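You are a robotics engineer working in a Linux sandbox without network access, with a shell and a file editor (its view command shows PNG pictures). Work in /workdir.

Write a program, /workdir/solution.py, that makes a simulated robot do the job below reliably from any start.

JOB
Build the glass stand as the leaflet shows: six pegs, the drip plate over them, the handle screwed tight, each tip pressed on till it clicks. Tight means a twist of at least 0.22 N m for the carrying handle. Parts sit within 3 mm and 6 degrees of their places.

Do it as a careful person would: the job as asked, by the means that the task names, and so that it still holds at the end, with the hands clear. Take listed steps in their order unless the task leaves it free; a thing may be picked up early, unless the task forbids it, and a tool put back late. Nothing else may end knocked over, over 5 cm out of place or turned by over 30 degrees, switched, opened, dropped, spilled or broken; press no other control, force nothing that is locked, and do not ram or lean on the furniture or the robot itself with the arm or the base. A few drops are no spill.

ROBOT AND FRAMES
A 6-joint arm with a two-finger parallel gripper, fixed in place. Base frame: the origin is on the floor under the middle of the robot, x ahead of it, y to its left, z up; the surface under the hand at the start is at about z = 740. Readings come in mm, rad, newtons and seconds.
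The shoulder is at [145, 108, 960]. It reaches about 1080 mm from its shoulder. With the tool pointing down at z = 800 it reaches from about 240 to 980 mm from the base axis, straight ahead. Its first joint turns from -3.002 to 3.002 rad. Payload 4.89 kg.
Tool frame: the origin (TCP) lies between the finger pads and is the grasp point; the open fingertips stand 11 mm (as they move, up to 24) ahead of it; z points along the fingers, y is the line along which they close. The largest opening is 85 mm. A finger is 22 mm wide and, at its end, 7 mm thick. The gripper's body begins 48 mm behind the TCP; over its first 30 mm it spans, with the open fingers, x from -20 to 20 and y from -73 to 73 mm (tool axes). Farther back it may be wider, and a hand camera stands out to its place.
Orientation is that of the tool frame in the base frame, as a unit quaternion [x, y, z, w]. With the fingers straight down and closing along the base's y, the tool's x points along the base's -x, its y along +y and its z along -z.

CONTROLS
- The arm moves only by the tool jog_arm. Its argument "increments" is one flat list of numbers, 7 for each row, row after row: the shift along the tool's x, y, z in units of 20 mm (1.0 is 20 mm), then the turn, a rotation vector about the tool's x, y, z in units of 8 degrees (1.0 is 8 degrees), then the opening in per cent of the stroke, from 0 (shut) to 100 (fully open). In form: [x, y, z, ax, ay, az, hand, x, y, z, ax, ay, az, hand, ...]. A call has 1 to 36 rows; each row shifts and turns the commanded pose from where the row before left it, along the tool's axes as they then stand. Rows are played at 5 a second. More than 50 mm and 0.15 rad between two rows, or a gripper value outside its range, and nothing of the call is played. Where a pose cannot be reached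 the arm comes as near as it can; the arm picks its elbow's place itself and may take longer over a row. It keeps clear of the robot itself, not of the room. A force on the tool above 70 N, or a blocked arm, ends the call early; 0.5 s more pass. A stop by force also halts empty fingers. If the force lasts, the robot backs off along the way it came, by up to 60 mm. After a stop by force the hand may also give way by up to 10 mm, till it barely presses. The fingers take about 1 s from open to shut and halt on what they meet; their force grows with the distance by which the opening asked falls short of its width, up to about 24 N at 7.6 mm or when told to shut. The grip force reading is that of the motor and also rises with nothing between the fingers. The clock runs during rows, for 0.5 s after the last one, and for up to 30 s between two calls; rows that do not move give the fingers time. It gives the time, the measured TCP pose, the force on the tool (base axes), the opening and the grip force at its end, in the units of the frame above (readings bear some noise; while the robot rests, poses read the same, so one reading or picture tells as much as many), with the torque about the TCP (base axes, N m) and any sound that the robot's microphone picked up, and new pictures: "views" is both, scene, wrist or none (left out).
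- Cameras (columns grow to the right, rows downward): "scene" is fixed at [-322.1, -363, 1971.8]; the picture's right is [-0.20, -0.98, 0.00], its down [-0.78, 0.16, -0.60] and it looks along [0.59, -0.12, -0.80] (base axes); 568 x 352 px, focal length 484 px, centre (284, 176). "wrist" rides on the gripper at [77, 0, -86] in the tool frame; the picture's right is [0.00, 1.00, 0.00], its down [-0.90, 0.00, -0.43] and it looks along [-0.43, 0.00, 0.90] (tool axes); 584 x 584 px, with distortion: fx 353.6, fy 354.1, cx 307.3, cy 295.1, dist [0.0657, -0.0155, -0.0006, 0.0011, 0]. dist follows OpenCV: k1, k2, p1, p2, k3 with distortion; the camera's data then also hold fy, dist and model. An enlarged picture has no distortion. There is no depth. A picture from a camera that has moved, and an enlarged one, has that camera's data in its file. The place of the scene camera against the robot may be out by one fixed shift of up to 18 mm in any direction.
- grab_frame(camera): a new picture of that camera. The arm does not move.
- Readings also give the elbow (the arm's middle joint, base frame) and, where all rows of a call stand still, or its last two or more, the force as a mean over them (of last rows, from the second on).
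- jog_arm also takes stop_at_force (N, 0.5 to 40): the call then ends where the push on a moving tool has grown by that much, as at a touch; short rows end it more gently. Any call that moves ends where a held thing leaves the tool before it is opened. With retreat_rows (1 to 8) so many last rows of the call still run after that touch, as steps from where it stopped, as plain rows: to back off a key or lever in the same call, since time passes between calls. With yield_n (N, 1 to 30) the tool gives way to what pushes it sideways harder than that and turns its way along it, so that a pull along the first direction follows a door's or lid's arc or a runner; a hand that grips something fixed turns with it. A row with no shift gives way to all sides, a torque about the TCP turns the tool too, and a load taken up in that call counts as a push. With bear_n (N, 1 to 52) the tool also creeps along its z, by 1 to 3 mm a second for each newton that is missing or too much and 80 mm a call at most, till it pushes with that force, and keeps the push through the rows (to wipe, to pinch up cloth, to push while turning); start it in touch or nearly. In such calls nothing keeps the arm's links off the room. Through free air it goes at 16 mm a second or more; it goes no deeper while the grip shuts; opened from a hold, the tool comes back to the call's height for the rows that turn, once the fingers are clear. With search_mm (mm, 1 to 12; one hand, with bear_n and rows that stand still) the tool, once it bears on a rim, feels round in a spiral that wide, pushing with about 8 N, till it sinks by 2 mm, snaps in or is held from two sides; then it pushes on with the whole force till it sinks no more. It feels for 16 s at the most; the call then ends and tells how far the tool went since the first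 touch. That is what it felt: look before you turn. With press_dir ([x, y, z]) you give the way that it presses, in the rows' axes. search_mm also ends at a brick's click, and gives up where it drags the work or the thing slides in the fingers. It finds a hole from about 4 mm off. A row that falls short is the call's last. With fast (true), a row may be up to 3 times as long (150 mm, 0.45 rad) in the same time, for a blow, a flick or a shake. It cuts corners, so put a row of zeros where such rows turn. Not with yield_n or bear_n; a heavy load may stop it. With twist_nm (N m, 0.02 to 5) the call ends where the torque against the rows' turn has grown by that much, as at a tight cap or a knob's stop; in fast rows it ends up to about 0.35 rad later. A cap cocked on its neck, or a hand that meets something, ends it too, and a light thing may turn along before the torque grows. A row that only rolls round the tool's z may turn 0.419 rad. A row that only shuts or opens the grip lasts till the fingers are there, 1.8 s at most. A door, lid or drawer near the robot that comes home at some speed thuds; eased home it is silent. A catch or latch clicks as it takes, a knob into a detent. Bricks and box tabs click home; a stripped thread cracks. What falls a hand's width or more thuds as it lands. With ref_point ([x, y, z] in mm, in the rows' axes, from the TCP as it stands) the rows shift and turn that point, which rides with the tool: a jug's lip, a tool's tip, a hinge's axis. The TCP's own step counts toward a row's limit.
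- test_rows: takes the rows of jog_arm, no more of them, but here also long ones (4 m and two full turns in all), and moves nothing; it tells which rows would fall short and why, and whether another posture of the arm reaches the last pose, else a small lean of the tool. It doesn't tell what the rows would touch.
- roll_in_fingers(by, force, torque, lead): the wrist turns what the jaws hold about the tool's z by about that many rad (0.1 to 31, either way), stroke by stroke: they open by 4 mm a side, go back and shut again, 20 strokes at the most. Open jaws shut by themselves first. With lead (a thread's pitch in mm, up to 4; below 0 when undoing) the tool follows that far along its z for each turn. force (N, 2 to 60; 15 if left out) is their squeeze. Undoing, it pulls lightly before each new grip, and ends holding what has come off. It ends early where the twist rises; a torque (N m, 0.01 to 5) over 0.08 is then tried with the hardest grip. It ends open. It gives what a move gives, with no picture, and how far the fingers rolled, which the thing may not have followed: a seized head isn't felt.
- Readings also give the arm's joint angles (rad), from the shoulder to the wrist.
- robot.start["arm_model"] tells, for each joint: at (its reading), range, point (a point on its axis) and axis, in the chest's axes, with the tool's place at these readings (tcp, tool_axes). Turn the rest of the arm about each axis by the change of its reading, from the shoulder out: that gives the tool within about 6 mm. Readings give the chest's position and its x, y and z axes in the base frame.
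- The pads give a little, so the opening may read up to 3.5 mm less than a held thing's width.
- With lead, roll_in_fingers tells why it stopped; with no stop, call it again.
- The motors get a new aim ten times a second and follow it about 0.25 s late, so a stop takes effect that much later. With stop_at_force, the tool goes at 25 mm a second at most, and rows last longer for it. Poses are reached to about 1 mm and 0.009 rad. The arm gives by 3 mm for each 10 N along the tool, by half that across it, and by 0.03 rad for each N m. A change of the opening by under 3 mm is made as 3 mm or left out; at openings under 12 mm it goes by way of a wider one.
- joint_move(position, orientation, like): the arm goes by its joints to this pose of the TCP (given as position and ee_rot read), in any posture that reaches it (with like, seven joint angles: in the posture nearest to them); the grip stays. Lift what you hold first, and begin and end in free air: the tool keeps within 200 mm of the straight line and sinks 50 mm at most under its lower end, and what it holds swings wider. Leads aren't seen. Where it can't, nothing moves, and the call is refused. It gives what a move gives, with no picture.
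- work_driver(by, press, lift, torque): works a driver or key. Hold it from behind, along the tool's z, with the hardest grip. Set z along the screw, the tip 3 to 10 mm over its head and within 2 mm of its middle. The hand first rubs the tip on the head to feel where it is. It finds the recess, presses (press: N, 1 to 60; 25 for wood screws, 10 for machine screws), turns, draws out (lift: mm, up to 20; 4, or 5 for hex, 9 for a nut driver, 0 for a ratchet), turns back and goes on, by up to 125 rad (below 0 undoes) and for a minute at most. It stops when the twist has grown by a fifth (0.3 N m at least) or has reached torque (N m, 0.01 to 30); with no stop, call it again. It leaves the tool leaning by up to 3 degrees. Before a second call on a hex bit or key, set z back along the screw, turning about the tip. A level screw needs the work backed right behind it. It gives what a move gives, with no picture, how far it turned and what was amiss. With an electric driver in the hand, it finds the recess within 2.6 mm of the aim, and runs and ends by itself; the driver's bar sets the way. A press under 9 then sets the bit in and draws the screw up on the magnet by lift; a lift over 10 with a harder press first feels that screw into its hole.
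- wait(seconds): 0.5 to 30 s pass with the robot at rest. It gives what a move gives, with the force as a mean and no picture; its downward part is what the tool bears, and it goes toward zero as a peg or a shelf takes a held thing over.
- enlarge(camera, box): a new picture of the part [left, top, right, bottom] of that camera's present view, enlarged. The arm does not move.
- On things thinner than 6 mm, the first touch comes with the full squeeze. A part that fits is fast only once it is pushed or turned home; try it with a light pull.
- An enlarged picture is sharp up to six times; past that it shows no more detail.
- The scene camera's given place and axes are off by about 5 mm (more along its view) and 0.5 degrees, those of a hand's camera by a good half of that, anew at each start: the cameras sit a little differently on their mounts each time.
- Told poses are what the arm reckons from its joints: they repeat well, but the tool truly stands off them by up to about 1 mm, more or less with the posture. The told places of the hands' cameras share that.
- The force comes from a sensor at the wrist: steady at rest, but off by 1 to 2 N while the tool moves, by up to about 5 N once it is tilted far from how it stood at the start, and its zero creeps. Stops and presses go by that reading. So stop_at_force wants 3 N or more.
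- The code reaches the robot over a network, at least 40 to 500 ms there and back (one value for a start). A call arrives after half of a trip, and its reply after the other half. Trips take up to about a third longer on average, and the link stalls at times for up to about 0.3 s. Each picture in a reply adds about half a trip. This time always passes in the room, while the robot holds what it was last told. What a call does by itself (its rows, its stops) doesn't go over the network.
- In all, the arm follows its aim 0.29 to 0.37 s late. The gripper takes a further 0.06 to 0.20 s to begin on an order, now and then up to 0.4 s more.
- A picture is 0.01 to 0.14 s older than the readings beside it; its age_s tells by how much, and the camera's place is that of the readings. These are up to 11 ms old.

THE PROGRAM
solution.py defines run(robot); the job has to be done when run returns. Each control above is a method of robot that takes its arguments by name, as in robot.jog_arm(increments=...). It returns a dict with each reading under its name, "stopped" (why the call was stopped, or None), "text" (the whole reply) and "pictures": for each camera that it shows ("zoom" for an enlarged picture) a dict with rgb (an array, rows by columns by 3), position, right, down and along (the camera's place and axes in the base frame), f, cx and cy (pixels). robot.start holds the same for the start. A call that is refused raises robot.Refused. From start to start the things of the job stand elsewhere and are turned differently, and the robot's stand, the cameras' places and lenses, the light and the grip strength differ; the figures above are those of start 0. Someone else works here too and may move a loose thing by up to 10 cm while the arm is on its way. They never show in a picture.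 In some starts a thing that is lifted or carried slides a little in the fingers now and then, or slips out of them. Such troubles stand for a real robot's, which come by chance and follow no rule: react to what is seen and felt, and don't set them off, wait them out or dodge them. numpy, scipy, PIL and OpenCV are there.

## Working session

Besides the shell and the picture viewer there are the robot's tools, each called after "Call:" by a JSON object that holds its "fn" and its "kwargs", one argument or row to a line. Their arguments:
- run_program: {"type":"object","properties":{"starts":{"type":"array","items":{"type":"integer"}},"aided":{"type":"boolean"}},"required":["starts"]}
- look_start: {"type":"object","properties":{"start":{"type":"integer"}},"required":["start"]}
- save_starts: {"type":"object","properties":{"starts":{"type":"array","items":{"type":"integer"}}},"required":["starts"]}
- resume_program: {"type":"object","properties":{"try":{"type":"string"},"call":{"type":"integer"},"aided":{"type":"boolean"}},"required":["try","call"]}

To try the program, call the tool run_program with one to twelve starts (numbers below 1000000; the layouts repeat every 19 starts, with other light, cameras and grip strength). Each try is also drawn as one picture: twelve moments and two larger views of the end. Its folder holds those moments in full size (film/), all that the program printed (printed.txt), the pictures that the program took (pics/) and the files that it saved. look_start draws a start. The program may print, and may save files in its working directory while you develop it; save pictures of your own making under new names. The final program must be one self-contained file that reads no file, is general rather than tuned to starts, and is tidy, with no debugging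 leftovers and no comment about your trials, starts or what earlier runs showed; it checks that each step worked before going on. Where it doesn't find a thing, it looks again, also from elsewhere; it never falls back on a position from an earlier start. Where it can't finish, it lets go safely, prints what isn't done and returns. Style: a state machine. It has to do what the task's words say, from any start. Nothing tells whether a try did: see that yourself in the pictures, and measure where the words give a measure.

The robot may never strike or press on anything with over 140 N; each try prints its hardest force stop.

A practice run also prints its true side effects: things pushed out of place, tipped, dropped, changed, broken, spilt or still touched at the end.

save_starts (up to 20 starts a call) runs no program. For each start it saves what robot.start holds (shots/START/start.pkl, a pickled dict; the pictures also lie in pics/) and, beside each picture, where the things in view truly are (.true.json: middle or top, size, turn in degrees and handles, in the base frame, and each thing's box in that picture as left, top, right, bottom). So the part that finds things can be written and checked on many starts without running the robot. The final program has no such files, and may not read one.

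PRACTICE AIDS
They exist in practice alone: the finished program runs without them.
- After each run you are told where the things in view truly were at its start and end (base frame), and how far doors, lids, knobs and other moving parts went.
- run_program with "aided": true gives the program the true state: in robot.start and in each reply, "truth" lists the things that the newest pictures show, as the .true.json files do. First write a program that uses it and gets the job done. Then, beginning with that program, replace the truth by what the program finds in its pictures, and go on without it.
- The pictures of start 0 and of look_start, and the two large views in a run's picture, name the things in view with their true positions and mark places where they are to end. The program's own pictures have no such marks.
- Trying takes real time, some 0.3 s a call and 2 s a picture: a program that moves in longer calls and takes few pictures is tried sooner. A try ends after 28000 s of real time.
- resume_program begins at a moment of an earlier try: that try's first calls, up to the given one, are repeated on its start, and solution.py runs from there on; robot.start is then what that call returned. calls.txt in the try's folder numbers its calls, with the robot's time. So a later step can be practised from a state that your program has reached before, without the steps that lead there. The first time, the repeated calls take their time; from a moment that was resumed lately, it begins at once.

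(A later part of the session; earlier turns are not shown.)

```bash
cd /workdir; sed -n 648,1195p solution.py
```

```text
# ---------------------------------------------------------------- the table from above

class Grid:
    """A square of the table seen from straight above, put together from several views."""

    def __init__(self, centre, half, cell):
        steps = np.arange(-half, half + 1, cell, dtype=float)
        self.cell = cell
        self.x, self.y = np.meshgrid(centre[0] + steps, centre[1] + steps)

    def cut(self, views, name, z):
        """What each view shows of a map in the level plane at z: the values, and where they are seen."""
        points = np.dstack([self.x, self.y, np.full(self.x.shape, float(z))])
        values, seen = (np.array(part) for part in zip(*(view.sample(name, points) for view in views)))
        return values * seen, seen

    def distance(self, point):
        return np.hypot(self.x - point[0], self.y - point[1])

    def places(self, mask):
        return np.column_stack([self.x[mask], self.y[mask]])

    def disc(self, outer, inner=-1):
        steps = np.arange(-int(outer / self.cell), int(outer / self.cell) + 1) * self.cell
        radius = np.hypot(*np.meshgrid(steps, steps))
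        return ((radius <= outer) & (radius > inner)).astype(np.uint8)

    def mean(self, cut, outer, inner=-1, least=0.6):
        """A cut's mean over a disc or a ring round each cell; nan where too little of that is seen."""
        kernel = self.disc(outer, inner) / self.disc(outer, inner).sum()
        total, count = (cv2.filter2D(layer.sum(0, dtype=np.float32), -1, kernel, borderType=cv2.BORDER_CONSTANT)
                        for layer in cut)
        return np.where(count > least, total / np.maximum(count, least), np.nan)

    def peaks(self, score, least, spacing, most):
        """The best cells of a score that lie apart, as (x, y)."""
        score, found = np.nan_to_num(score, nan=-9.0), []
        while len(found) < most and score.max() > least:
            best = np.unravel_index(score.argmax(), score.shape)
            found.append(np.array([self.x[best], self.y[best]]))
            score[self.distance(found[-1]) < spacing] = -9
        return found


def wheel_spots(views, grid, table, kind):
    """Places where the base or the drip plate may lie on bare wood."""
    face = table + kind.patch[0, 2]
    inside = grid.mean(grid.cut(views, kind.look, face), kind.radius - 3)
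    around = grid.mean(grid.cut(views, "foreign", face), kind.radius + 25, kind.radius + 3, least=0.4)
    return grid.peaks(inside - around, 0.3, kind.radius, 3)


def find_wheel(views, grid, table, kind):
    """The pose of the base or of the drip plate, with its x towards a hole, or None.

    Its height is left free in the fit, as that takes up an error in the camera's place.
    """
    holes = np.vstack([ring(3, kind.patch[0, 2], hole, 6) for hole in HOLES])
    for spot in wheel_spots(views, grid, table, kind):
        rim, _ = fit_part(views, kind.shape[:1], Pose.upright(at_height(spot, table)), (8, 8, 4, 0, 0, 0),
                          spans=(12, 8, 5))
        guess = min((Pose.upright(rim.p, yaw) for yaw in np.linspace(0, SIXTH, 30, endpoint=False)),
                    key=lambda pose: share(views, "light", pose.apply(holes), otherwise=9))
        pose, quality = fit_part(views, kind.shape, guess, (4, 4, 4, 0, 0, 0.05))
        if quality > kind.least_fit:
            return Pose(at_height(pose.p, table), pose.R)
    return None


def find_wood(views, grid, table):
    """The cells where bare wood is seen, and how far each cell lies inside the table's edge."""
    foreign, seen = grid.cut(views, "foreign", table)
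    wood = cv2.morphologyEx((seen & (foreign < 0.3)).any(0).astype(np.uint8), cv2.MORPH_OPEN, grid.disc(8))
    labels, count = ndimage.label(wood)
    if not count:
        raise Trouble("the table is not in view")
    wood = labels == 1 + np.argmax(np.bincount(labels.ravel())[1:])
    top = cv2.fillConvexPoly(np.zeros(wood.shape, np.uint8), cv2.convexHull(np.argwhere(wood)[:, ::-1].copy()), 1)
    return wood, ndimage.distance_transform_edt(np.pad(top, 1))[1:-1, 1:-1] * grid.cell


def find_leaflet(views, grid, table, unknown, base):
    """The leaflet's corners (front foot, ridge and back foot, for either side) among the unknown cells, or None."""
    white = grid.mean(grid.cut(views, "white", table), 6) > 0.3
    labels, count = ndimage.label(cv2.morphologyEx(unknown.astype(np.uint8), cv2.MORPH_OPEN, grid.disc(25)))
    sizes = ndimage.sum(white, labels, 1 + np.arange(count)) * grid.cell ** 2
    if not count or sizes.max() < 4000:
        return None
    cells = grid.places(labels == 1 + sizes.argmax())

    def front(angle):
        depth = cells @ heading(angle)[:2]
        return cells[depth < depth.min() + 12]

    angle = max(bearing(cells.mean(0) - base[:2]) + np.linspace(-0.9, 0.9, 120), key=lambda a: len(front(a)))
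    back, side = heading(angle), heading(angle + math.pi / 2)
    depth, across = (front(angle) @ back[:2]).min(), front(angle) @ side[:2]
    half = max(np.ptp(across) + 24, LEAFLET_WIDTH) / 2
    middle = (across.min() + across.max()) / 2
    profile = [(0, 0), (LEAFLET_DEPTH - 8, LEAFLET_HEIGHT), (LEAFLET_DEPTH, 0)]
    return np.array([[back * (depth + behind) + side * end + UP * (table + height) for behind, height in profile]
                     for end in (middle - half, middle + half)])


def leaflet_balls(corners):
    sides = [np.vstack([np.linspace(foot, ridge, 20), np.linspace(ridge, heel, 10), np.linspace(heel, foot, 8)])
             for foot, ridge, heel in corners]
    middles = np.linspace(*sides, 24).reshape(-1, 3)
    return np.column_stack([middles, np.full(len(middles), 5.0)])


def holder_balls(places, table):
    """The block that the pegs are delivered in, from the places where they stood."""
    middle, size, angle = cv2.minAreaRect(np.array([place[:2] for place in places], np.float32))
    xs, ys = (np.linspace(-1, 1, 2 + int(side / 12 + 3)) * (side / 2 + 18) for side in size)
    balls = np.array([(x, y, BASE_HEIGHT / 2, BASE_HEIGHT / 2) for x in xs for y in ys])
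    return moved(balls, Pose.upright(at_height(middle, table), math.radians(angle)))


def fit_resting(views, kind, guess, spans=USUAL):
    """Fits a part that stands or lies at the guess's height. It takes several views to tell a rod's slope."""
    if guess.lean < 0.5:
        doubt = (4, 4, 0, 0, 0, 0.05 * (kind is PLATE))
    elif kind is TIP:
        doubt = (0, 5, 5, 0.3, 0, 0)
    else:
        doubt = (3, 5, 8, 0.1, 0.06, 0) if len(views) > 1 else (0, 5, 8, 0.1, 0, 0)
    return fit_part(views, kind.shape, guess, doubt, kind.length / 2, spans)


def fit_tip(views, place, table):
    """Fits a tip at about this place: standing or, if that is better in the views together and alone, on its side."""
    def alone(guess):
        return sum(fit_resting([view], TIP, guess, NARROW)[1] for view in views)

    pose, quality = fit_resting(views, TIP, Pose.upright(at_height(place, table)), NARROW)
    if not 0.3 < quality < 0.9:
        return pose, quality
    guesses = [Pose.along(at_height(pose.p, table + TIP_RADIUS) - axis * TIP_HEIGHT / 2, axis)
               for axis in ring(1, 0, count=10)]
    lying = max((fit_resting(views, TIP, guess, NARROW) for guess in guesses), key=lambda fit: fit[1])
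    return lying if lying[1] > quality + 0.1 and alone(lying[0]) > alone(pose) else (pose, quality)


def best_fits(kind, fits):
    """The things that these fits show, the surest first, each of them once."""
    found = []
    for pose, quality in sorted(fits, key=lambda fit: -fit[1]):
        thing = Thing(kind, pose)
        if quality > kind.least_fit and all(apart(thing.middle, other.middle) > 18 for other in found):
            found.append(thing)
    return found


def blob(views, grid, look, z, radius, gap):
    """How well each cell shows a small disc of this look at height z."""
    return grid.mean(grid.cut(views, look, z), radius) - grid.mean(grid.cut(views, look, z), gap + 8, gap)


def find_pegs(views, grid, table, allowed):
    """The pegs that stand in their holder."""
    foot = table + PEG_FOOT
    collars = np.clip(blob(views, grid, "grey", foot + PEG_COLLAR, 8, 14), 0, 1)
    tops = ndimage.maximum_filter(np.nan_to_num(blob(views, grid, "grey", foot + PEG_LENGTH, 3, 7)), 3)
    spots = grid.peaks(np.sqrt(collars * np.clip(tops, 0, 1)) * allowed, 0.3, 20, 10)
    return best_fits(PEG, [fit_resting(views, PEG, Pose.upright(at_height(spot, foot)), NARROW) for spot in spots])


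def shaft_score(views, pose):
    """How much a lying handle's shaft stands out from what is on either side of it, next to the knob."""
    def strip(*offsets):
        return share(views, "grey", pose.apply([(0, y, z) for y in offsets for z in range(60, 118, 5)]), otherwise=0)

    return strip(-4, 0, 4) - max(strip(-14), strip(14))


def find_handles(views, grid, table, allowed):
    """Looks for the black knob, on top of a standing handle or on the table with the shaft going off from it."""
    def knobs(z):
        return [at_height(spot, z) for spot in grid.peaks(blob(views, grid, "black", z, 12, 25) * allowed, 0.3, 30, 4)]

    def borne_out(pose):
        witnesses = sum(HANDLE.likeness([view], pose) > 0.35 for view in views)
        has_shaft = pose.lean < 0.5 or shaft_score(views, pose) > 0.33
        return witnesses > 1 and has_shaft and HANDLE.likeness(views, pose) > 0.6

    guesses = [Pose.upright(at_height(knob, table)) for knob in knobs(table + KNOB_MIDDLE)]
    guesses += [max((Pose.along(knob - axis * KNOB_MIDDLE, axis) for axis in ring(1, 0, count=120)),
                    key=lambda pose: shaft_score(views, pose)) for knob in knobs(table + KNOB_RADIUS)]
    fits = [fit_resting(views, HANDLE, guess, spans) for guess in guesses for spans in (NARROW, USUAL, WIDE)]
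    return best_fits(HANDLE, [(pose, quality) for pose, quality in fits if borne_out(pose)])


def find_tips(views, grid, table, allowed):
    spots = grid.peaks(grid.mean(grid.cut(views, "teal", table + TIP_HEIGHT / 2), 8) * allowed, 0.35, 22, 9)
    return best_fits(TIP, [fit_tip(views, spot, table) for spot in spots])


# ---------------------------------------------------------------- what is where

class Bench:
    """What is known of the table and of how far the stand is built."""

    def __init__(self):
        self.table = NOMINAL_TABLE
        self.base = None
        self.leaflet = None
        self.holder = []
        self.loose = []
        self.missed = []
        self.free_spots = np.zeros((0, 2))
        self.fitted = {PEG: set(), PLATE: set(), HANDLE: set(), TIP: set()}
        self.tight = False
        self.clicked = set()

    def vacant(self, kind):
        return [place for place in range(6 if kind in (PEG, TIP) else 1) if place not in self.fitted[kind]]

    def needed(self):
        """The kind of part that the leaflet's next step takes, or None."""
        return next((kind for kind in self.fitted if self.vacant(kind)), None)

    def seat(self, kind, place=0):
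        """The pose of a part in the finished stand."""
        height = {PEG: PEG_FOOT, PLATE: PLATE_SEAT, HANDLE: HANDLE_SEAT, TIP: TIP_SEAT}[kind]
        return self.base @ Pose.upright(UP * height + (HOLES[place] if kind in (PEG, TIP) else 0))

    def misses(self, thing):
        """How often taking such a thing has failed at its place."""
        return sum(other.kind is thing.kind and apart(other.middle, thing.middle) < 12 for other in self.missed)

    def doubtful(self, thing):
        return self.misses(thing) > 1

    def short_of(self, kind):
        """Whether fewer parts of a kind are known for sure than the stand still needs."""
        return sum(thing.kind is kind and not self.doubtful(thing) for thing in self.loose) < len(self.vacant(kind))

    def obstacles(self, without=None):
        """Balls that fill everything on the table but one thing."""
        things = [thing for thing in self.loose if thing is not without]
        if self.base is not None:
            things.append(Thing(BASE, self.base))
            things += [Thing(kind, self.seat(kind, place)) for kind, places in self.fitted.items() for place in places]
        balls = [np.zeros((0, 4))] + [thing.balls for thing in things]
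        if self.leaflet is not None:
            balls.append(leaflet_balls(self.leaflet))
        if self.holder:
            balls.append(holder_balls(self.holder, self.table))
        return np.vstack(balls)

    def travel_floor(self):
        """The height that the hand and its load keep over: above what lies on the table, even if it was moved."""
        standing = any(thing.kind is HANDLE and thing.upright for thing in self.loose)
        return self.table + (HANDLE_LENGTH if standing else 2 * KNOB_RADIUS)

    def stand_shape(self):
        """What shows of the stand as far as it is built, in the base's frame."""
        def seated(kind, place, pieces):
            pose = self.base.inverse() @ self.seat(kind, place)
            return [replace(piece, points=pose.apply(piece.points), solid=False) for piece in pieces]

        rim, boss, *holes = BASE.shape
        if self.vacant(PLATE):
            pieces = [rim, boss] + [holes[place] for place in self.vacant(PEG)]
        else:
            pieces = [replace(rim, points=np.vstack([rim.points, PLATE.shape[0].points + UP * PLATE_SEAT]))]
        for place in self.fitted[PEG]:
            pieces += seated(TIP, place, TIP.shape) if place in self.fitted[TIP] else seated(PEG, place, PEG.shape[1:])
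        return pieces

    def follow_stand(self, views, error):
        """Follows a small shift of the stand, in views that err by about so much. Returns whether it is there."""
        pose, quality = fit_part(views, self.stand_shape(), self.base, (3, 3, 0, 0, 0, 0.03), spans=WIDE)
        if quality < 0.45:
            return False
        shift, spin = pose.p - self.base.p, wrap(pose.yaw - self.base.yaw)
        change = shift @ shift + (HOLE_CIRCLE * spin) ** 2
        gain = change / (change + error ** 2)
        self.base = Pose.upright(self.base.p + gain * shift, self.base.yaw + gain * spin)
        return True

    def find_stand(self, views):
        """Looks for the stand round its last place, with or without the plate on it. Returns whether it is found."""
        grid = Grid(self.base.p, 330, 3)
        pose = find_wheel(views, grid, self.table, BASE)
        if pose is None and not self.vacant(PEG):
            pose = find_wheel(views, grid, self.table + PLATE_SEAT, PLATE)
        if pose is not None:
            yaw = self.base.yaw + wrap(pose.yaw - self.base.yaw, SIXTH)
            self.base = Pose.upright(at_height(pose.p, self.table), yaw)
        return pose is not None

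    def inspect(self, views):
        """Tells from the views which parts are in the stand."""
        def shown(kind, count):
            return {place for place in range(count) if kind.likeness(views, self.seat(kind, place)) > 0.35}

        def has_peg(place):
            seat = self.seat(PEG, place)
            pose, quality = fit_part(views, PEG.shape, seat, (1, 1, 0, 0.01, 0.01, 0), spans=(4, 3, 2))
            return quality > (0.45 if place in self.fitted[PEG] else 0.58) and apart(pose.p, seat.p) < 2.5

        self.fitted[PLATE] = shown(PLATE, 1)
        if self.vacant(PLATE):
            self.fitted[PEG] = set(filter(has_peg, range(6)))
        self.fitted[HANDLE] = shown(HANDLE, 1) & self.fitted[PLATE]
        self.fitted[TIP] = shown(TIP, 6)
        self.tight &= bool(self.fitted[HANDLE])
        self.clicked &= self.fitted[TIP]

    def chart(self, views):
        """Finds the leaflet, the loose parts and the free places on the table."""
        def hide(things):
            for view, thing in itertools.product(views, things):
                view.hide_part(thing.kind, thing.pose)

        views = [view.copy() for view in views]
        grid = Grid(self.base.p, 620, 2.5)
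        wood, inside = find_wood(views, grid, self.table)
        allowed = (inside > 0) & (grid.distance(self.base.p) > BASE_RADIUS + 2) & (grid.distance((0, 0)) < REACH)
        self.loose = []
        plate = find_wheel(views, grid, self.table, PLATE) if self.vacant(PLATE) else None
        if plate is not None:
            self.loose.append(Thing(PLATE, plate))
            allowed &= grid.distance(plate.p) > PLATE_RADIUS + 2
            wood |= grid.distance(plate.p) < PLATE_RADIUS + 12
        leaflet = find_leaflet(views, grid, self.table, allowed & ~wood, self.base.p)
        self.leaflet = self.leaflet if leaflet is None else leaflet
        for view in views if self.leaflet is not None else ():
            view.hide(self.leaflet.reshape(-1, 3))
        hide([Thing(TIP, self.seat(TIP, place)) for place in self.fitted[TIP]])
        handles = find_handles(views, grid, self.table, allowed) if self.vacant(HANDLE) else []
        handles = sorted(handles, key=self.doubtful)[:1]
        hide(handles)
        self.loose += handles + find_tips(views, grid, self.table, allowed)
        pegs = find_pegs(views, grid, self.table, allowed) if self.vacant(PEG) else []
        self.loose += pegs
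        self.note_holder([peg.pose.p for peg in pegs])
        roomy = (ndimage.distance_transform_edt(wood) * grid.cell > 45) & (inside > 90)
        self.free_spots = np.column_stack([axis[::12, ::12][roomy[::12, ::12]] for axis in (grid.x, grid.y)])

    def note_holder(self, places):
        """The pegs' holder is wood like the table, so it is known by the pegs that stand in it side by side."""
        paired = [place for place in places if any(abs(apart(place, other) - HOLDER_PITCH) < 4 for other in places)]
        if any(all(apart(place, known) > 6 for known in self.holder) for place in paired):
            self.holder = paired


# ---------------------------------------------------------------- how parts are taken

MOST_TILT = 1.4


def yaws_at(place, step=math.pi / 12, first=0.0):
    """Yaws a step apart, over all that the wrist may be wound to above a place."""
    middle = first + step * round((bearing(place) - first) / step)
    return [middle + step * k for k in range(-math.ceil(3.6 / step), 1 + math.ceil(3.6 / step))]


def lowest(tool, boxes):
    return float((tool.apply(boxes[:, 0])[:, 2] - boxes[:, 1] @ np.abs(tool.R[2])).min())


@dataclass(frozen=True)
class Grip:
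    """How a part is taken: where on its axis, how deep on the pads, with what widths, and from how high up."""
    height: float
    depth: float
    width: float
    opening: float
    hover: float

    def stance(self, pose, floor, yaw, tilt=0.0, bank=0.0):
        """The stance for this grip, drawn back as far as the fingertips need to stay above the floor."""
        stance = Stance(pose.at(self.height), yaw, tilt, bank)
        stance = stance.shifted(-self.depth * stance.pose.axis)
        sunk = floor + 2.5 - min(lowest(stance.pose, hand_boxes(width)[:2]) for width in (self.width, self.opening))
        return stance.shifted(max(0.0, sunk) * (UP - math.tan(bank) * heading(yaw + math.pi / 2)))

    def can_stand(self, tilt):
        """Whether the hand clears the table once it has turned a lying part, taken at this tilt, upright."""
        tool = Stance(UP * self.height, 0, tilt - math.copysign(math.pi / 2, tilt)).pose
        return lowest(Pose(tool.at(-self.depth), tool.R), hand_boxes(self.opening)[4:]) > 8


UPRIGHT_GRIPS = {PEG: Grip(123, 0, 10, 28, 45), PLATE: Grip(15, 15, 36, 60, 130),
                 HANDLE: Grip(KNOB_MIDDLE, 7, 36, 60, 55), TIP: Grip(9, 18, 25, 44, 50)}
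UPRIGHT_TILTS = {PEG: (0,), PLATE: (0, 0.45, -0.45), HANDLE: (0, 0.45, -0.45), TIP: (0, 0.2, -0.2, 0.4, -0.4)}
SIDE_GRIPS = {HANDLE: [Grip(height, 14, 14, 34, 110) for height in (85, 72, 98, 110, 60)],
              TIP: [Grip(9, 19, 25, 44, 60)]}


def grasps(thing, table):
    """The ways to take a thing, as (grip, stance, drawback).

    A lying part is taken at a slant, so that it can be stood up; failing that, from straight above.
    """
    kind, pose, grip = thing.kind, thing.pose, UPRIGHT_GRIPS[thing.kind]
    if thing.upright:
        floor = pose.p[2] + (PLATE_FLOOR if kind is PLATE else 0)
        yaws = yaws_at(pose.p, SIXTH, pose.yaw + SIXTH / 2) if kind is PLATE else yaws_at(pose.p)
        return [(grip, grip.stance(pose, floor, yaw, tilt), 40 * abs(tilt))
                for tilt in UPRIGHT_TILTS[kind] for yaw in yaws]
    ways, banks = [], (0, 0.3, -0.3) if kind is HANDLE else (0,)
    for (order, grip), side, slant, bank in itertools.product(enumerate(SIDE_GRIPS[kind]), (1, -1),
                                                              (0.52, 0.35, 0.7, 0), banks):
        if not slant or grip.can_stand(side * slant):
            drawback = order + (10 * abs(slant - 0.55) if slant else 30) + 4 * (side < 0) + 30 * abs(bank)
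            ways += [(grip, grip.stance(pose, table, yaw, side * slant, bank), drawback)
                     for yaw in yaws_at(pose.p, 2 * math.pi, bearing(side * pose.axis))]
    return ways


def upright_tilt(hold):
    """How far the hand must tilt to hold a part upright."""
    return math.atan2(hold.axis[0], -hold.axis[2])


def placing(hold, foot, yaw):
    """The stance that has a held part's foot at a place: the part upright or, where that can't be done, level."""
    tilt = upright_tilt(hold)
    if abs(tilt) > MOST_TILT:
        tilt -= math.copysign(math.pi / 2, tilt)
    return Stance(foot - Stance(UP, yaw, tilt).pose.R @ hold.p, yaw, tilt)


# ---------------------------------------------------------------- how to get round it

MARGIN, SAG, CEILING = 15.0, 15.0, 520.0


def ball_gap(some, others):
    if not len(some) or not len(others):
        return math.inf
    return float((cdist(some[:, :3], others[:, :3]) - some[:, 3:] - others[:, 3]).min())


def hand_gap(tool, boxes, balls):
    near = balls[np.linalg.norm(balls[:, :3] - tool.at(-60), axis=1) < 170 + balls[:, 3]]
    local = tool.inverse().apply(near[:, :3])
    outside = np.linalg.norm(np.maximum(np.abs(local[:, None] - boxes[:, 0]) - boxes[:, 1], 0), axis=2)
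    return float((outside - near[:, 3:]).min(initial=math.inf))


class Planner:
    """Picks stances and routes that keep the hand, the wrist and the load clear."""

    def __init__(self, linkage, bench):
        self.linkage, self.bench = linkage, bench
        self.failed = []

    def arm_gaps(self, stances, balls, least_ease=0.0):
        """For each stance, the room between the arm's links and the balls, the table or the open hand."""
        ease, links = self.linkage.solve(stances)
        tall, hand = balls[balls[:, 2] > links[..., 2].min() - 100], hand_boxes(STROKE)
        gaps = [min(ball_gap(arm, tall), hand_gap(stance.pose, hand, arm[:15])) for stance, arm in zip(stances, links)]
        gaps = np.minimum(gaps, links[..., 2].min(1) - LINK_RADIUS - self.bench.table)
        return np.where(ease > least_ease, gaps, -math.inf)

    def failures(self, stance):
        return sum(np.linalg.norm(other.p - stance.p) < 8 and np.linalg.norm(other.angles - stance.angles) < 0.1
                   for other in self.failed)

    def rank(self, options, width, yaw, hover, without=None):
        """Of (stance, drawback) pairs, the stances that the hand can come down to from hover, the best first."""
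        if not options:
            return []
        boxes, balls, scored = hand_boxes(width), self.bench.obstacles(without), []
        below, above = (self.arm_gaps([stance.raised(lift) for stance, _ in options], balls) for lift in (0, hover))
        for (stance, drawback), gap in zip(options, np.minimum(below, above)):
            gap = min(gap, 16, lowest(stance.pose, boxes[4:]) - self.bench.table)
            for lift in range(0, 200, 20):
                if gap > 2:
                    gap = min(gap, hand_gap(stance.raised(lift).pose, boxes, balls))
            if gap > 2:
                scored.append((gap - drawback - 1.5 * abs(stance.yaw - yaw) - 5 * self.failures(stance), stance))
        return [stance for _, stance in sorted(scored, key=lambda entry: -entry[0])]

    def ways_to_take(self, thing, yaw):
        """The (grip, stance) pairs for which there is room, the best first."""
        ways = grasps(thing, self.bench.table)
        grips, some = {stance: grip for grip, stance, _ in ways}, ways[0][0]
        ranked = self.rank([way[1:] for way in ways], some.opening, yaw, some.hover, without=thing)
        return [(grips[stance], stance) for stance in ranked]

    def places_to_leave(self, thing, hold, away):
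        """Where a held part can be put, at least so far away, to be taken again with ease: (foot, yaw, drawback)."""
        bench, kind, level = self.bench, thing.kind, abs(upright_tilt(hold)) > MOST_TILT
        room = 60 + kind.length / 2 if level else max(70, kind.radius + 12)
        shadows, grip = bench.obstacles() * [1, 1, 0, 1], UPRIGHT_GRIPS[kind]
        spots = [at_height(spot, bench.table + level * kind.radius) for spot in bench.free_spots
                 if np.linalg.norm(spot) > 480 and apart(spot, thing.middle) > away
                 and ball_gap(np.array([[*spot, 0, 0]]), shadows) > room]
        if not spots:
            return []
        above = [Stance(spot + UP * (grip.height + grip.hover) + 30 * heading(bearing(spot)), bearing(spot))
                 for spot in spots]
        spots = sorted(itertools.compress(spots, self.linkage.ease(above) > 0), key=lambda s: apart(s, thing.middle))
        places = []
        for spot in spots[::max(1, min(3, len(spots) // 20))][:24]:
            for yaw in yaws_at(spot, math.pi / 6):
                tool = placing(hold, spot, yaw).pose
                inward = -tool.axis @ heading(bearing(spot))
                cramped = max(0.0, 480 - np.linalg.norm(tool.at(-250)[:2]))
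                if inward < 0.1 and cramped < 80:
                    foot = spot - at_height(tool.R @ hold.axis, 0) * kind.length / 2
                    places.append((foot, yaw, apart(spot, thing.middle) / 60 + 3 * inward + cramped / 15))
        return places

    def route(self, start, goal, width, load):
        """The lowest way up, straight across and down to the goal that is clear, or None.

        The load is given as balls in the tool frame, and has room to sag in the fingers.
        """
        boxes, balls, floor = hand_boxes(width), self.bench.obstacles(), self.bench.travel_floor()
        least_ease = self.linkage.least_ease(start)

        def least_height(stance):
            for z in np.arange(floor, self.bench.table + CEILING, 15):
                tool = stance.at_height(z).pose
                carried = moved(load, Pose(tool.p - SAG * UP, tool.R))
                bottom = min(lowest(tool, boxes), (carried[:, 2] - carried[:, 3]).min(initial=math.inf))
                high = balls[balls[:, 2] + balls[:, 3] > bottom - MARGIN - 1]
                if bottom > floor + MARGIN and min(hand_gap(tool, boxes, high), ball_gap(carried, high)) > MARGIN:
                    return z
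            return math.inf

        def heights_above(end):
            heights = end.p[2] + np.arange(0, 400, 15)
            ease = self.linkage.ease([end.at_height(z) for z in heights])
            return heights[(ease > least_ease) | (heights == end.p[2])]

        line = [start] + start.line_to(goal.at_height(start.p[2]), 15, 0.12)
        least = np.array([least_height(stance) for stance in line])
        for first, last in sorted(itertools.product(heights_above(start), heights_above(goal)),
                                  key=lambda ends: sum(ends) + max(ends) / 2):
            heights = np.linspace(first, last, len(line))
            if (heights >= least).all():
                across = [stance.at_height(z) for stance, z in zip(line, heights)]
                tight = self.arm_gaps(across, balls, least_ease) < MARGIN
                if not tight[1:].any():
                    return [start.at_height(first), goal.at_height(last), goal]
                least[1:][tight[1:]] = heights[1:][tight[1:]] + 10
        return None
```

```bash
cd /workdir; cat runs/035_start254/pics/245_wrist.json; echo; cat runs/035_start254/pics/000_wrist.json; echo; sed -n 430,648p solution.py; cat src/z_dev.py
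```

```text
{"position": [608.8, -241.5, 1184.9], "right": [-0.9662, 0.2576, -0.001], "down": [0.2319, 0.8713, 0.4324], "along": [0.1122, 0.4175, -0.9017], "f": 353.6, "cx": 307.3, "cy": 295.1, "fy": 354.1, "dist": [0.0657, -0.0155, -0.0006, 0.0011, 0], "model": "radial", "age_s": 0.081}
{"position": [74.4, -494.7, 1072.5], "right": [-0.0002, 1.0, 0.0021], "down": [0.9026, -0.0006, 0.4305], "along": [0.4305, 0.0019, -0.9026], "f": 353.6, "cx": 307.3, "cy": 295.1, "fy": 354.1, "dist": [0.0657, -0.0155, -0.0006, 0.0011, 0], "model": "radial", "age_s": 0.085}

def fingertip(width):
    """How far the fingertips stand ahead of the TCP at this opening."""
    return math.sqrt(57.5 ** 2 - (width / 2 - 5.5) ** 2) - 33


def box(x, y, z):
    """The middle and the half size of a box, from its three ranges."""
    low, high = np.sort(np.array([x, y, z], float), axis=1).T
    return np.array([(low + high) / 2, (high - low) / 2])


def hand_boxes(width):
    """The hand in the tool frame: the pads first, the body and the camera last."""
    tip, half = fingertip(width), width / 2
    finger = [(11, half + 8, tip - 20, tip), (12, half + 13, tip - 38, tip - 20), (14, half + 24, tip - 46, tip - 38),
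              (20, min(half + 32, 73), tip - 60, tip - 46), (20, 62 + width / 7.5, -95, tip - 60)]
    return np.array([box((-x, x), (side * half, side * outer), (back, front))
                     for x, outer, back, front in finger for side in (1, -1)]
                    + [box((-20, 20), (-43, 43), (-78, -55)), box((-38, 38), (-43, 43), (-152, -76)),
                       box((-61, -38), (-25, 25), (-136, -80)), box((36, 102), (-22, 22), (-137, -71))])


def hand_cover(width):
    """The bodies that hide part of the wrist picture, in the tool frame."""
    return [middle + CORNERS * (half + [1, 0, 1]) for middle, half in hand_boxes(width)[:-3]]


@dataclass(eq=False)
class Stance:
    """A pose of the tool: fingers down, tilted about the jaws' line, banked sideways, and turned by yaw.

    The hand's camera looks towards yaw. Yaw is not wrapped, so it also tells how far the wrist is wound.
    """
    p: np.ndarray
    yaw: float
    tilt: float = 0.0
    bank: float = 0.0

    @property
    def angles(self):
        return np.array([self.yaw, self.tilt, self.bank])

    @property
    def pose(self):
        (cy, ct, cb), (sy, st, sb) = np.cos(self.angles), np.sin(self.angles)
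        leaning = np.array([[-ct, 0, -st], [-sb * st, cb, sb * ct], [cb * st, sb, -cb * ct]])
        return Pose(self.p, np.array([[cy, -sy, 0], [sy, cy, 0], [0, 0, 1]]) @ leaning)

    def shifted(self, by):
        return replace(self, p=self.p + by)

    def raised(self, by):
        return self.shifted(UP * by)

    def at_height(self, z):
        return self.raised(z - self.p[2])

    def line_to(self, goal, length, angle, eased=False):
        """The stances on the way to the goal, at most a length and an angle apart."""
        shift, swing = goal.p - self.p, goal.angles - self.angles
        count = max(np.linalg.norm(shift) / length, np.linalg.norm(swing) / angle)
        parts = np.linspace(0, 1, 1 + max(1, math.ceil(count * (1.5 if eased else 1))))[1:]
        if eased:
            parts = parts * parts * (3 - 2 * parts)
        return [Stance(self.p + shift * part, *(self.angles + swing * part)) for part in parts]


class Linkage:
    """The arm's joints and links, to tell what it reaches and where its wrist then is."""

    def __init__(self, start, stance):
        model = start["arm_model"]
        chest = Pose(np.array(start["chest position"], float), np.array(start["chest axes"], float).T)
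        used = np.linalg.norm(model["axis"], axis=1) > 0.5
        self.rest, self.limits = np.array(model["at"])[used], np.array(model["range"])[used]
        self.points = chest.apply(np.array(model["point"])[used])
        self.axes = np.array([unit(chest.R @ axis) for axis in np.array(model["axis"])[used]])
        self.tool = chest @ Pose(np.array(model["tcp"], float), np.array(model["tool_axes"], float).T)
        self.stance = stance

    def forward(self, angles):
        spin, shift = np.tile(np.eye(3), (len(angles), 1, 1)), np.zeros((len(angles), 3))
        points, axes = [], []
        for point, axis, change in zip(self.points, self.axes, (angles - self.rest).T):
            points.append(spin @ point + shift)
            axes.append(spin @ axis)
            spin = spin @ turn(np.outer(change, axis))
            shift = points[-1] - spin @ point
        return np.stack(points, 1), np.stack(axes, 1), spin @ self.tool.p + shift, spin @ self.tool.R

    def solve(self, stances):
        """For each stance, its ease and the balls that fill the forearm and the wrist.

        The ease is above zero where the joints are clear of their limits and the wrist is well bent.
        """
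        places, frames = np.array([s.p for s in stances]), np.array([s.pose.R for s in stances])
        swing = np.array([wrap(bearing(s.p) - bearing(self.stance.p)) for s in stances])
        angles = np.tile(self.rest, (len(stances), 1))
        angles[:, 0] += swing
        angles[:, 5] += swing - np.array([s.yaw - self.stance.yaw for s in stances])
        for _ in range(14):
            points, axes, tcp, tool = self.forward(angles)
            miss = np.hstack([(places - tcp) / 300, turn_of(frames @ tool.transpose(0, 2, 1))])
            rates = np.concatenate([np.cross(axes, tcp[:, None] - points) / 300, axes], 2)
            step = np.linalg.solve(rates @ rates.transpose(0, 2, 1) + 1e-3 * np.eye(6), rates @ miss[..., None])[..., 0]
            angles += step / np.maximum(1, np.abs(step).max(1, keepdims=True) / 0.35)
        free = np.minimum(angles - self.limits[:, 0], self.limits[:, 1] - angles).min(1)
        ease = np.minimum(free - 0.1, np.abs(np.sin(angles[:, 4])) - 0.65)
        wrist = points[:, 5] + axes[:, 5] * ((points[:, 4] - points[:, 5]) * axes[:, 5]).sum(1, keepdims=True)
        chain = [points[:, 2], points[:, 3], points[:, 4], wrist, points[:, 5] - 35 * tool[:, :, 2]]
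        middles = np.hstack([np.linspace(a, b, count, axis=1) for a, b, count in zip(chain, chain[1:], (12, 4, 4, 3))])
        balls = np.dstack([middles, np.full(middles.shape[:2], LINK_RADIUS)])
        return np.where(np.abs(miss).max(1) < 0.005, ease, -math.inf), balls

    def ease(self, stances):
        return self.solve(stances)[0]

    def least_ease(self, start):
        """The ease to ask for on a way from this start: an arm in an awkward posture may stay about as awkward."""
        return np.clip(self.ease([start])[0] - 0.03, -0.2, 0)


class Arm:
    """The robot's controls, in stances."""

    def __init__(self, robot):
        self.robot = robot
        self.mount = np.zeros(6)
        self.clicks = 0
        self.take(robot.start)
        self.opening = min(self.width, STROKE)
        self.resume()
        self.linkage = Linkage(robot.start, self.stance)

    def take(self, reply):
        self.reply = reply
        self.tool = Pose(np.array(reply["position"], float), Rotation.from_quat(reply["ee_rot"]).as_matrix())
        self.width = reply["grip_width"]
        self.push, self.twist = reply["contact_force"][2], reply["wrist_torque"][2]
        self.clicks += any(line.startswith("heard") and ("snap" in line or "click" in line)
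                           for line in reply["text"].splitlines())

    def resume(self):
        """Goes on from where the tool is, wherever it was sent."""
        frame, joints = self.tool.R, self.reply["joint angles"]
        wound = joints[0] - joints[-1]
        self.aim = self.tool
        self.stance = Stance(self.tool.p, wound + wrap(math.atan2(-frame[0, 1], frame[1, 1]) - wound),
                             math.atan2(frame[2, 0], -frame[2, 2]), math.asin(frame[2, 1]))

    def ease_off(self):
        """Gives way upwards till the tool no longer presses on anything."""
        for _ in range(5):
            self.resume()
            if self.push < 7:
                break
            self.play([self.stance.raised(ARM_GIVE * self.push)] * 2)

    def increments(self, stances):
        rows, last = [], self.aim
        for stance in stances:
            step, last = last.inverse() @ stance.pose, stance.pose
            rows += [*step.p / 20, *turn_of(step.R) / math.radians(8), 100 * self.opening / STROKE]
        return [float(number) for number in rows]

    def play(self, stances, **options):
        """Plays a row for each stance. Returns why that was stopped, if it was."""
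        for first in range(0, len(stances), 36):
            batch = stances[first:first + 36]
            self.take(self.robot.jog_arm(increments=self.increments(batch), **options))
            self.stance, self.aim = batch[-1], batch[-1].pose
            if self.reply["stopped"]:
                self.resume()
                return self.reply["stopped"]
        return None

    def can_follow(self, goals):
        stances = [s for a, b in zip([self.stance] + goals, goals) for s in a.line_to(b, 160, 0.6)]
        return "would fall short" not in self.robot.test_rows(increments=self.increments(stances[:36]))["text"][:20]

    def move(self, *goals, pace=1.0):
        """Goes through free air, coming to rest at each goal."""
        stances = [stance for start, goal in zip((self.stance, *goals), goals)
                   for stance in start.line_to(goal, 44 * pace, 0.135, eased=True) + [goal]]
        stopped = self.play(stances)
        lag = self.aim.inverse() @ self.tool
        if stopped or np.linalg.norm(lag.p) > 8 or np.linalg.norm(turn_of(lag.R)) > 0.04:
            self.resume()
            raise Trouble(f"the arm did not get where it was sent ({stopped or 'out of reach'})")
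        self.aim = self.aim.nudged(0.3 * np.concatenate([lag.p, turn_of(lag.R)]))

    def settle(self, goal, point):
        """Goes to a stance, and corrects it till a point of the tool's frame is right above where it should be."""
        self.move(goal, pace=0.6)
        for _ in range(2):
            miss = at_height(goal.pose.apply(point) - self.tool.apply(point), 0)
            if np.linalg.norm(miss) > 0.45:
                self.play([self.stance.shifted(miss)] * 2)

    def feel(self, z, force=5, step=4):
        """Lowers the TCP to this height, or till it meets something. Returns whether it did."""
        return bool(self.play(self.stance.line_to(self.stance.at_height(z), step, 1), stop_at_force=force))

    def bear(self, force, rows=4, **options):
        """Pushes straight down."""
        self.play([self.stance] * rows, bear_n=force, press_dir=[float(x) for x in -UP @ self.aim.R], **options)

    def set_opening(self, opening):
        self.opening = opening
        self.play([self.stance] * 2)

    def look(self, camera="wrist"):
        picture = self.robot.grab_frame(camera=camera)["pictures"][camera]
        if camera == "scene":
            return View(picture)
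        return View(picture, self.mount, [self.tool.apply(body) for body in hand_cover(self.width)])




# ================= DEV ONLY =================
import pickle, traceback, time
np.set_printoptions(suppress=True, precision=2, linewidth=200)
LOG = open('log.txt', 'w', buffering=1)
def log(*a): print(*a, file=LOG)
class Spy:
    def __init__(s, r): s.r = r; s.start = r.start; s.Refused = r.Refused; s.n = 0; s.truth = None; s.clock = 0; s.rec = []
    def __getattr__(s, name):
        def call(**k):
            s.n += 1
            o = getattr(s.r, name)(**k)
            s.clock = o.get('clock', s.clock)
            skip = ('clock','position','ee_rot','contact_force','wrist_torque','grip_width','gripper_force','joint angles','elbow','chest','joints allow','truth','mean force')
            txt = ' ; '.join(l for l in o['text'].split('\n') if not l.startswith(skip))[:330]
            opts = {a: b for a, b in k.items() if a not in ('increments', 'press_dir')}
            if name == 'jog_arm':
                log(f"  #{s.n} [{s.clock}] {len(k['increments'])//7}r g{k['increments'][-1]:.0f} {opts or ''} p{o['position']} F{o['contact_force']} Tz{o['wrist_torque'][2]} w{o['grip_width']} j6 {o['joint angles'][-1]} {txt.replace('the commanded pose now lies on the row','').replace('the force on the tool changed by as much as was asked','touch')}")
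            elif name == 'test_rows':
                if 'would fall short' in o['text'][:20]: log(f"  #{s.n} TEST {txt}")
            elif name == 'grab_frame':
                s.truth = o.get('truth'); log(f"  #{s.n} pic")
                pic = dict(o['pictures'][k['camera']]); pic.pop('rgb'); s.rec.append(dict(n=s.n, cam=k['camera'], pic=pic, truth=s.truth, p=JOB.arm.tool.p, R=JOB.arm.tool.R, w=JOB.arm.width, mount=JOB.arm.mount, state=STATE[0], hold=None if JOB.held is None else (JOB.held.kind.name, JOB.hold.p, JOB.hold.R)))
            else: log(f"  #{s.n} {name} {opts} {txt}")
            return o
        return call
NAMES = {PEG: 'chrome peg', PLATE: 'drip plate', HANDLE: 'carrying handle', TIP: 'peg tip', BASE: 'glass stand base'}
STATE = ['']
def near(kind, pose):
    T = [t for t in SPY.truth or [] if t['name'] == NAMES[kind]]
    if not T: return ''
    c = pose.at(31 if kind is BASE else kind.length / 2); t = min(T, key=lambda t: np.linalg.norm(c - t['centre']))
    return f"err{c - t['centre']} tilt {math.degrees(pose.lean):.1f}/{t['tilt']}"
def wrap_state(name):
    f = getattr(Job, name)
    def g(self):
        STATE[0] = name; t = time.process_time()
        if name != 'choose': log(f"== {name} #{SPY.n} [{SPY.clock}]", self.target.kind.name + str(self.target.middle.round()) if name == 'fetch' else '')
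        try: r = f(self)
        except Trouble as e: log('!! TROUBLE', name, e); raise
        except SPY.Refused as e: log('!! REFUSED', name, e); raise
        b = self.bench
        if name == 'calibrate': log('  table', round(b.table, 2), 'base', b.base.p, near(BASE, b.base), 'mount', self.arm.mount[:3], self.arm.mount[3:] * 1000)
        if name == 'survey': log('  fitted', {k.name: sorted(v) for k, v in b.fitted.items()}, 'loose', [(t.kind.name, *t.middle.round().astype(int).tolist(), round(math.degrees(t.pose.lean))) for t in b.loose], 'missing', [k.name for k in STEPS if b.short_of(k)], 'base', b.base.p, near(BASE, b.base), 'cpu', round(time.process_time() - t, 1))
        return r
    setattr(Job, name, g)
for st in State:
    if st is not State.END: wrap_state(st.value)
_fit = fit_part
def fit_part(views, pieces, guess, *a, **k):
    pose, q = _fit(views, pieces, guess, *a, **k)
    kind = next((kd for kd in NAMES if kd.shape is pieces), None)
    if STATE[0] not in ('survey', 'locate'):
        h = JOB.arm.tool.inverse() @ pose
        log(f"  fit {kind.name if kind else '?'} q{q:.2f} d{pose.p - guess.p} tool{h.p} ax{h.axis[:2] * 1000}", near(kind, pose) if kind else '')
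    return pose, q
DROPS = []
STOP = None
_travel = Job.travel; COUNT = {}
def travel(self, stances, hover=0.0, opening=None):
    if self.held is not None and self.held is not COUNT.get('last') and stances:
        COUNT['last'] = self.held; name = self.held.kind.name; COUNT[name] = COUNT.get(name, 0) + 1
        for nm, nth, lift, part, tilt in DROPS:
            if nm == name and nth == COUNT[name]:
                arm = self.arm; arm.move(arm.stance.raised(lift), pace=0.5)
                if part or tilt: arm.move(replace(arm.stance.shifted(at_height(stances[0].p - arm.stance.p, 0) * part), tilt=arm.stance.tilt + tilt), pace=0.5)
                arm.set_opening(self.grip.width + 12); arm.move(arm.stance.raised(40)); arm.set_opening(0); log('TEST DROP', nm, nth, lift, part, tilt)
                raise Trouble('test drop')
    return _travel(self, stances, hover, opening)
Job.travel = travel
_choose = Job.choose
def choose(self):
    if STOP and not self.bench.vacant(STOP) and self.surveyed_for is not STOP: return State.END
    return _choose(self)
Job.choose = choose
#EXP
def run(robot):
    global JOB, SPY
    SPY = Spy(robot); JOB = Job(SPY)
    try: JOB.run()
    except Exception: traceback.print_exc(); log(traceback.format_exc())
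    finally: pickle.dump(SPY.rec, open('rec.pkl', 'wb'))
    log('END troubles', JOB.troubles, 'calls', SPY.n, 'clock', SPY.clock, 'cpu', round(time.process_time()))
```

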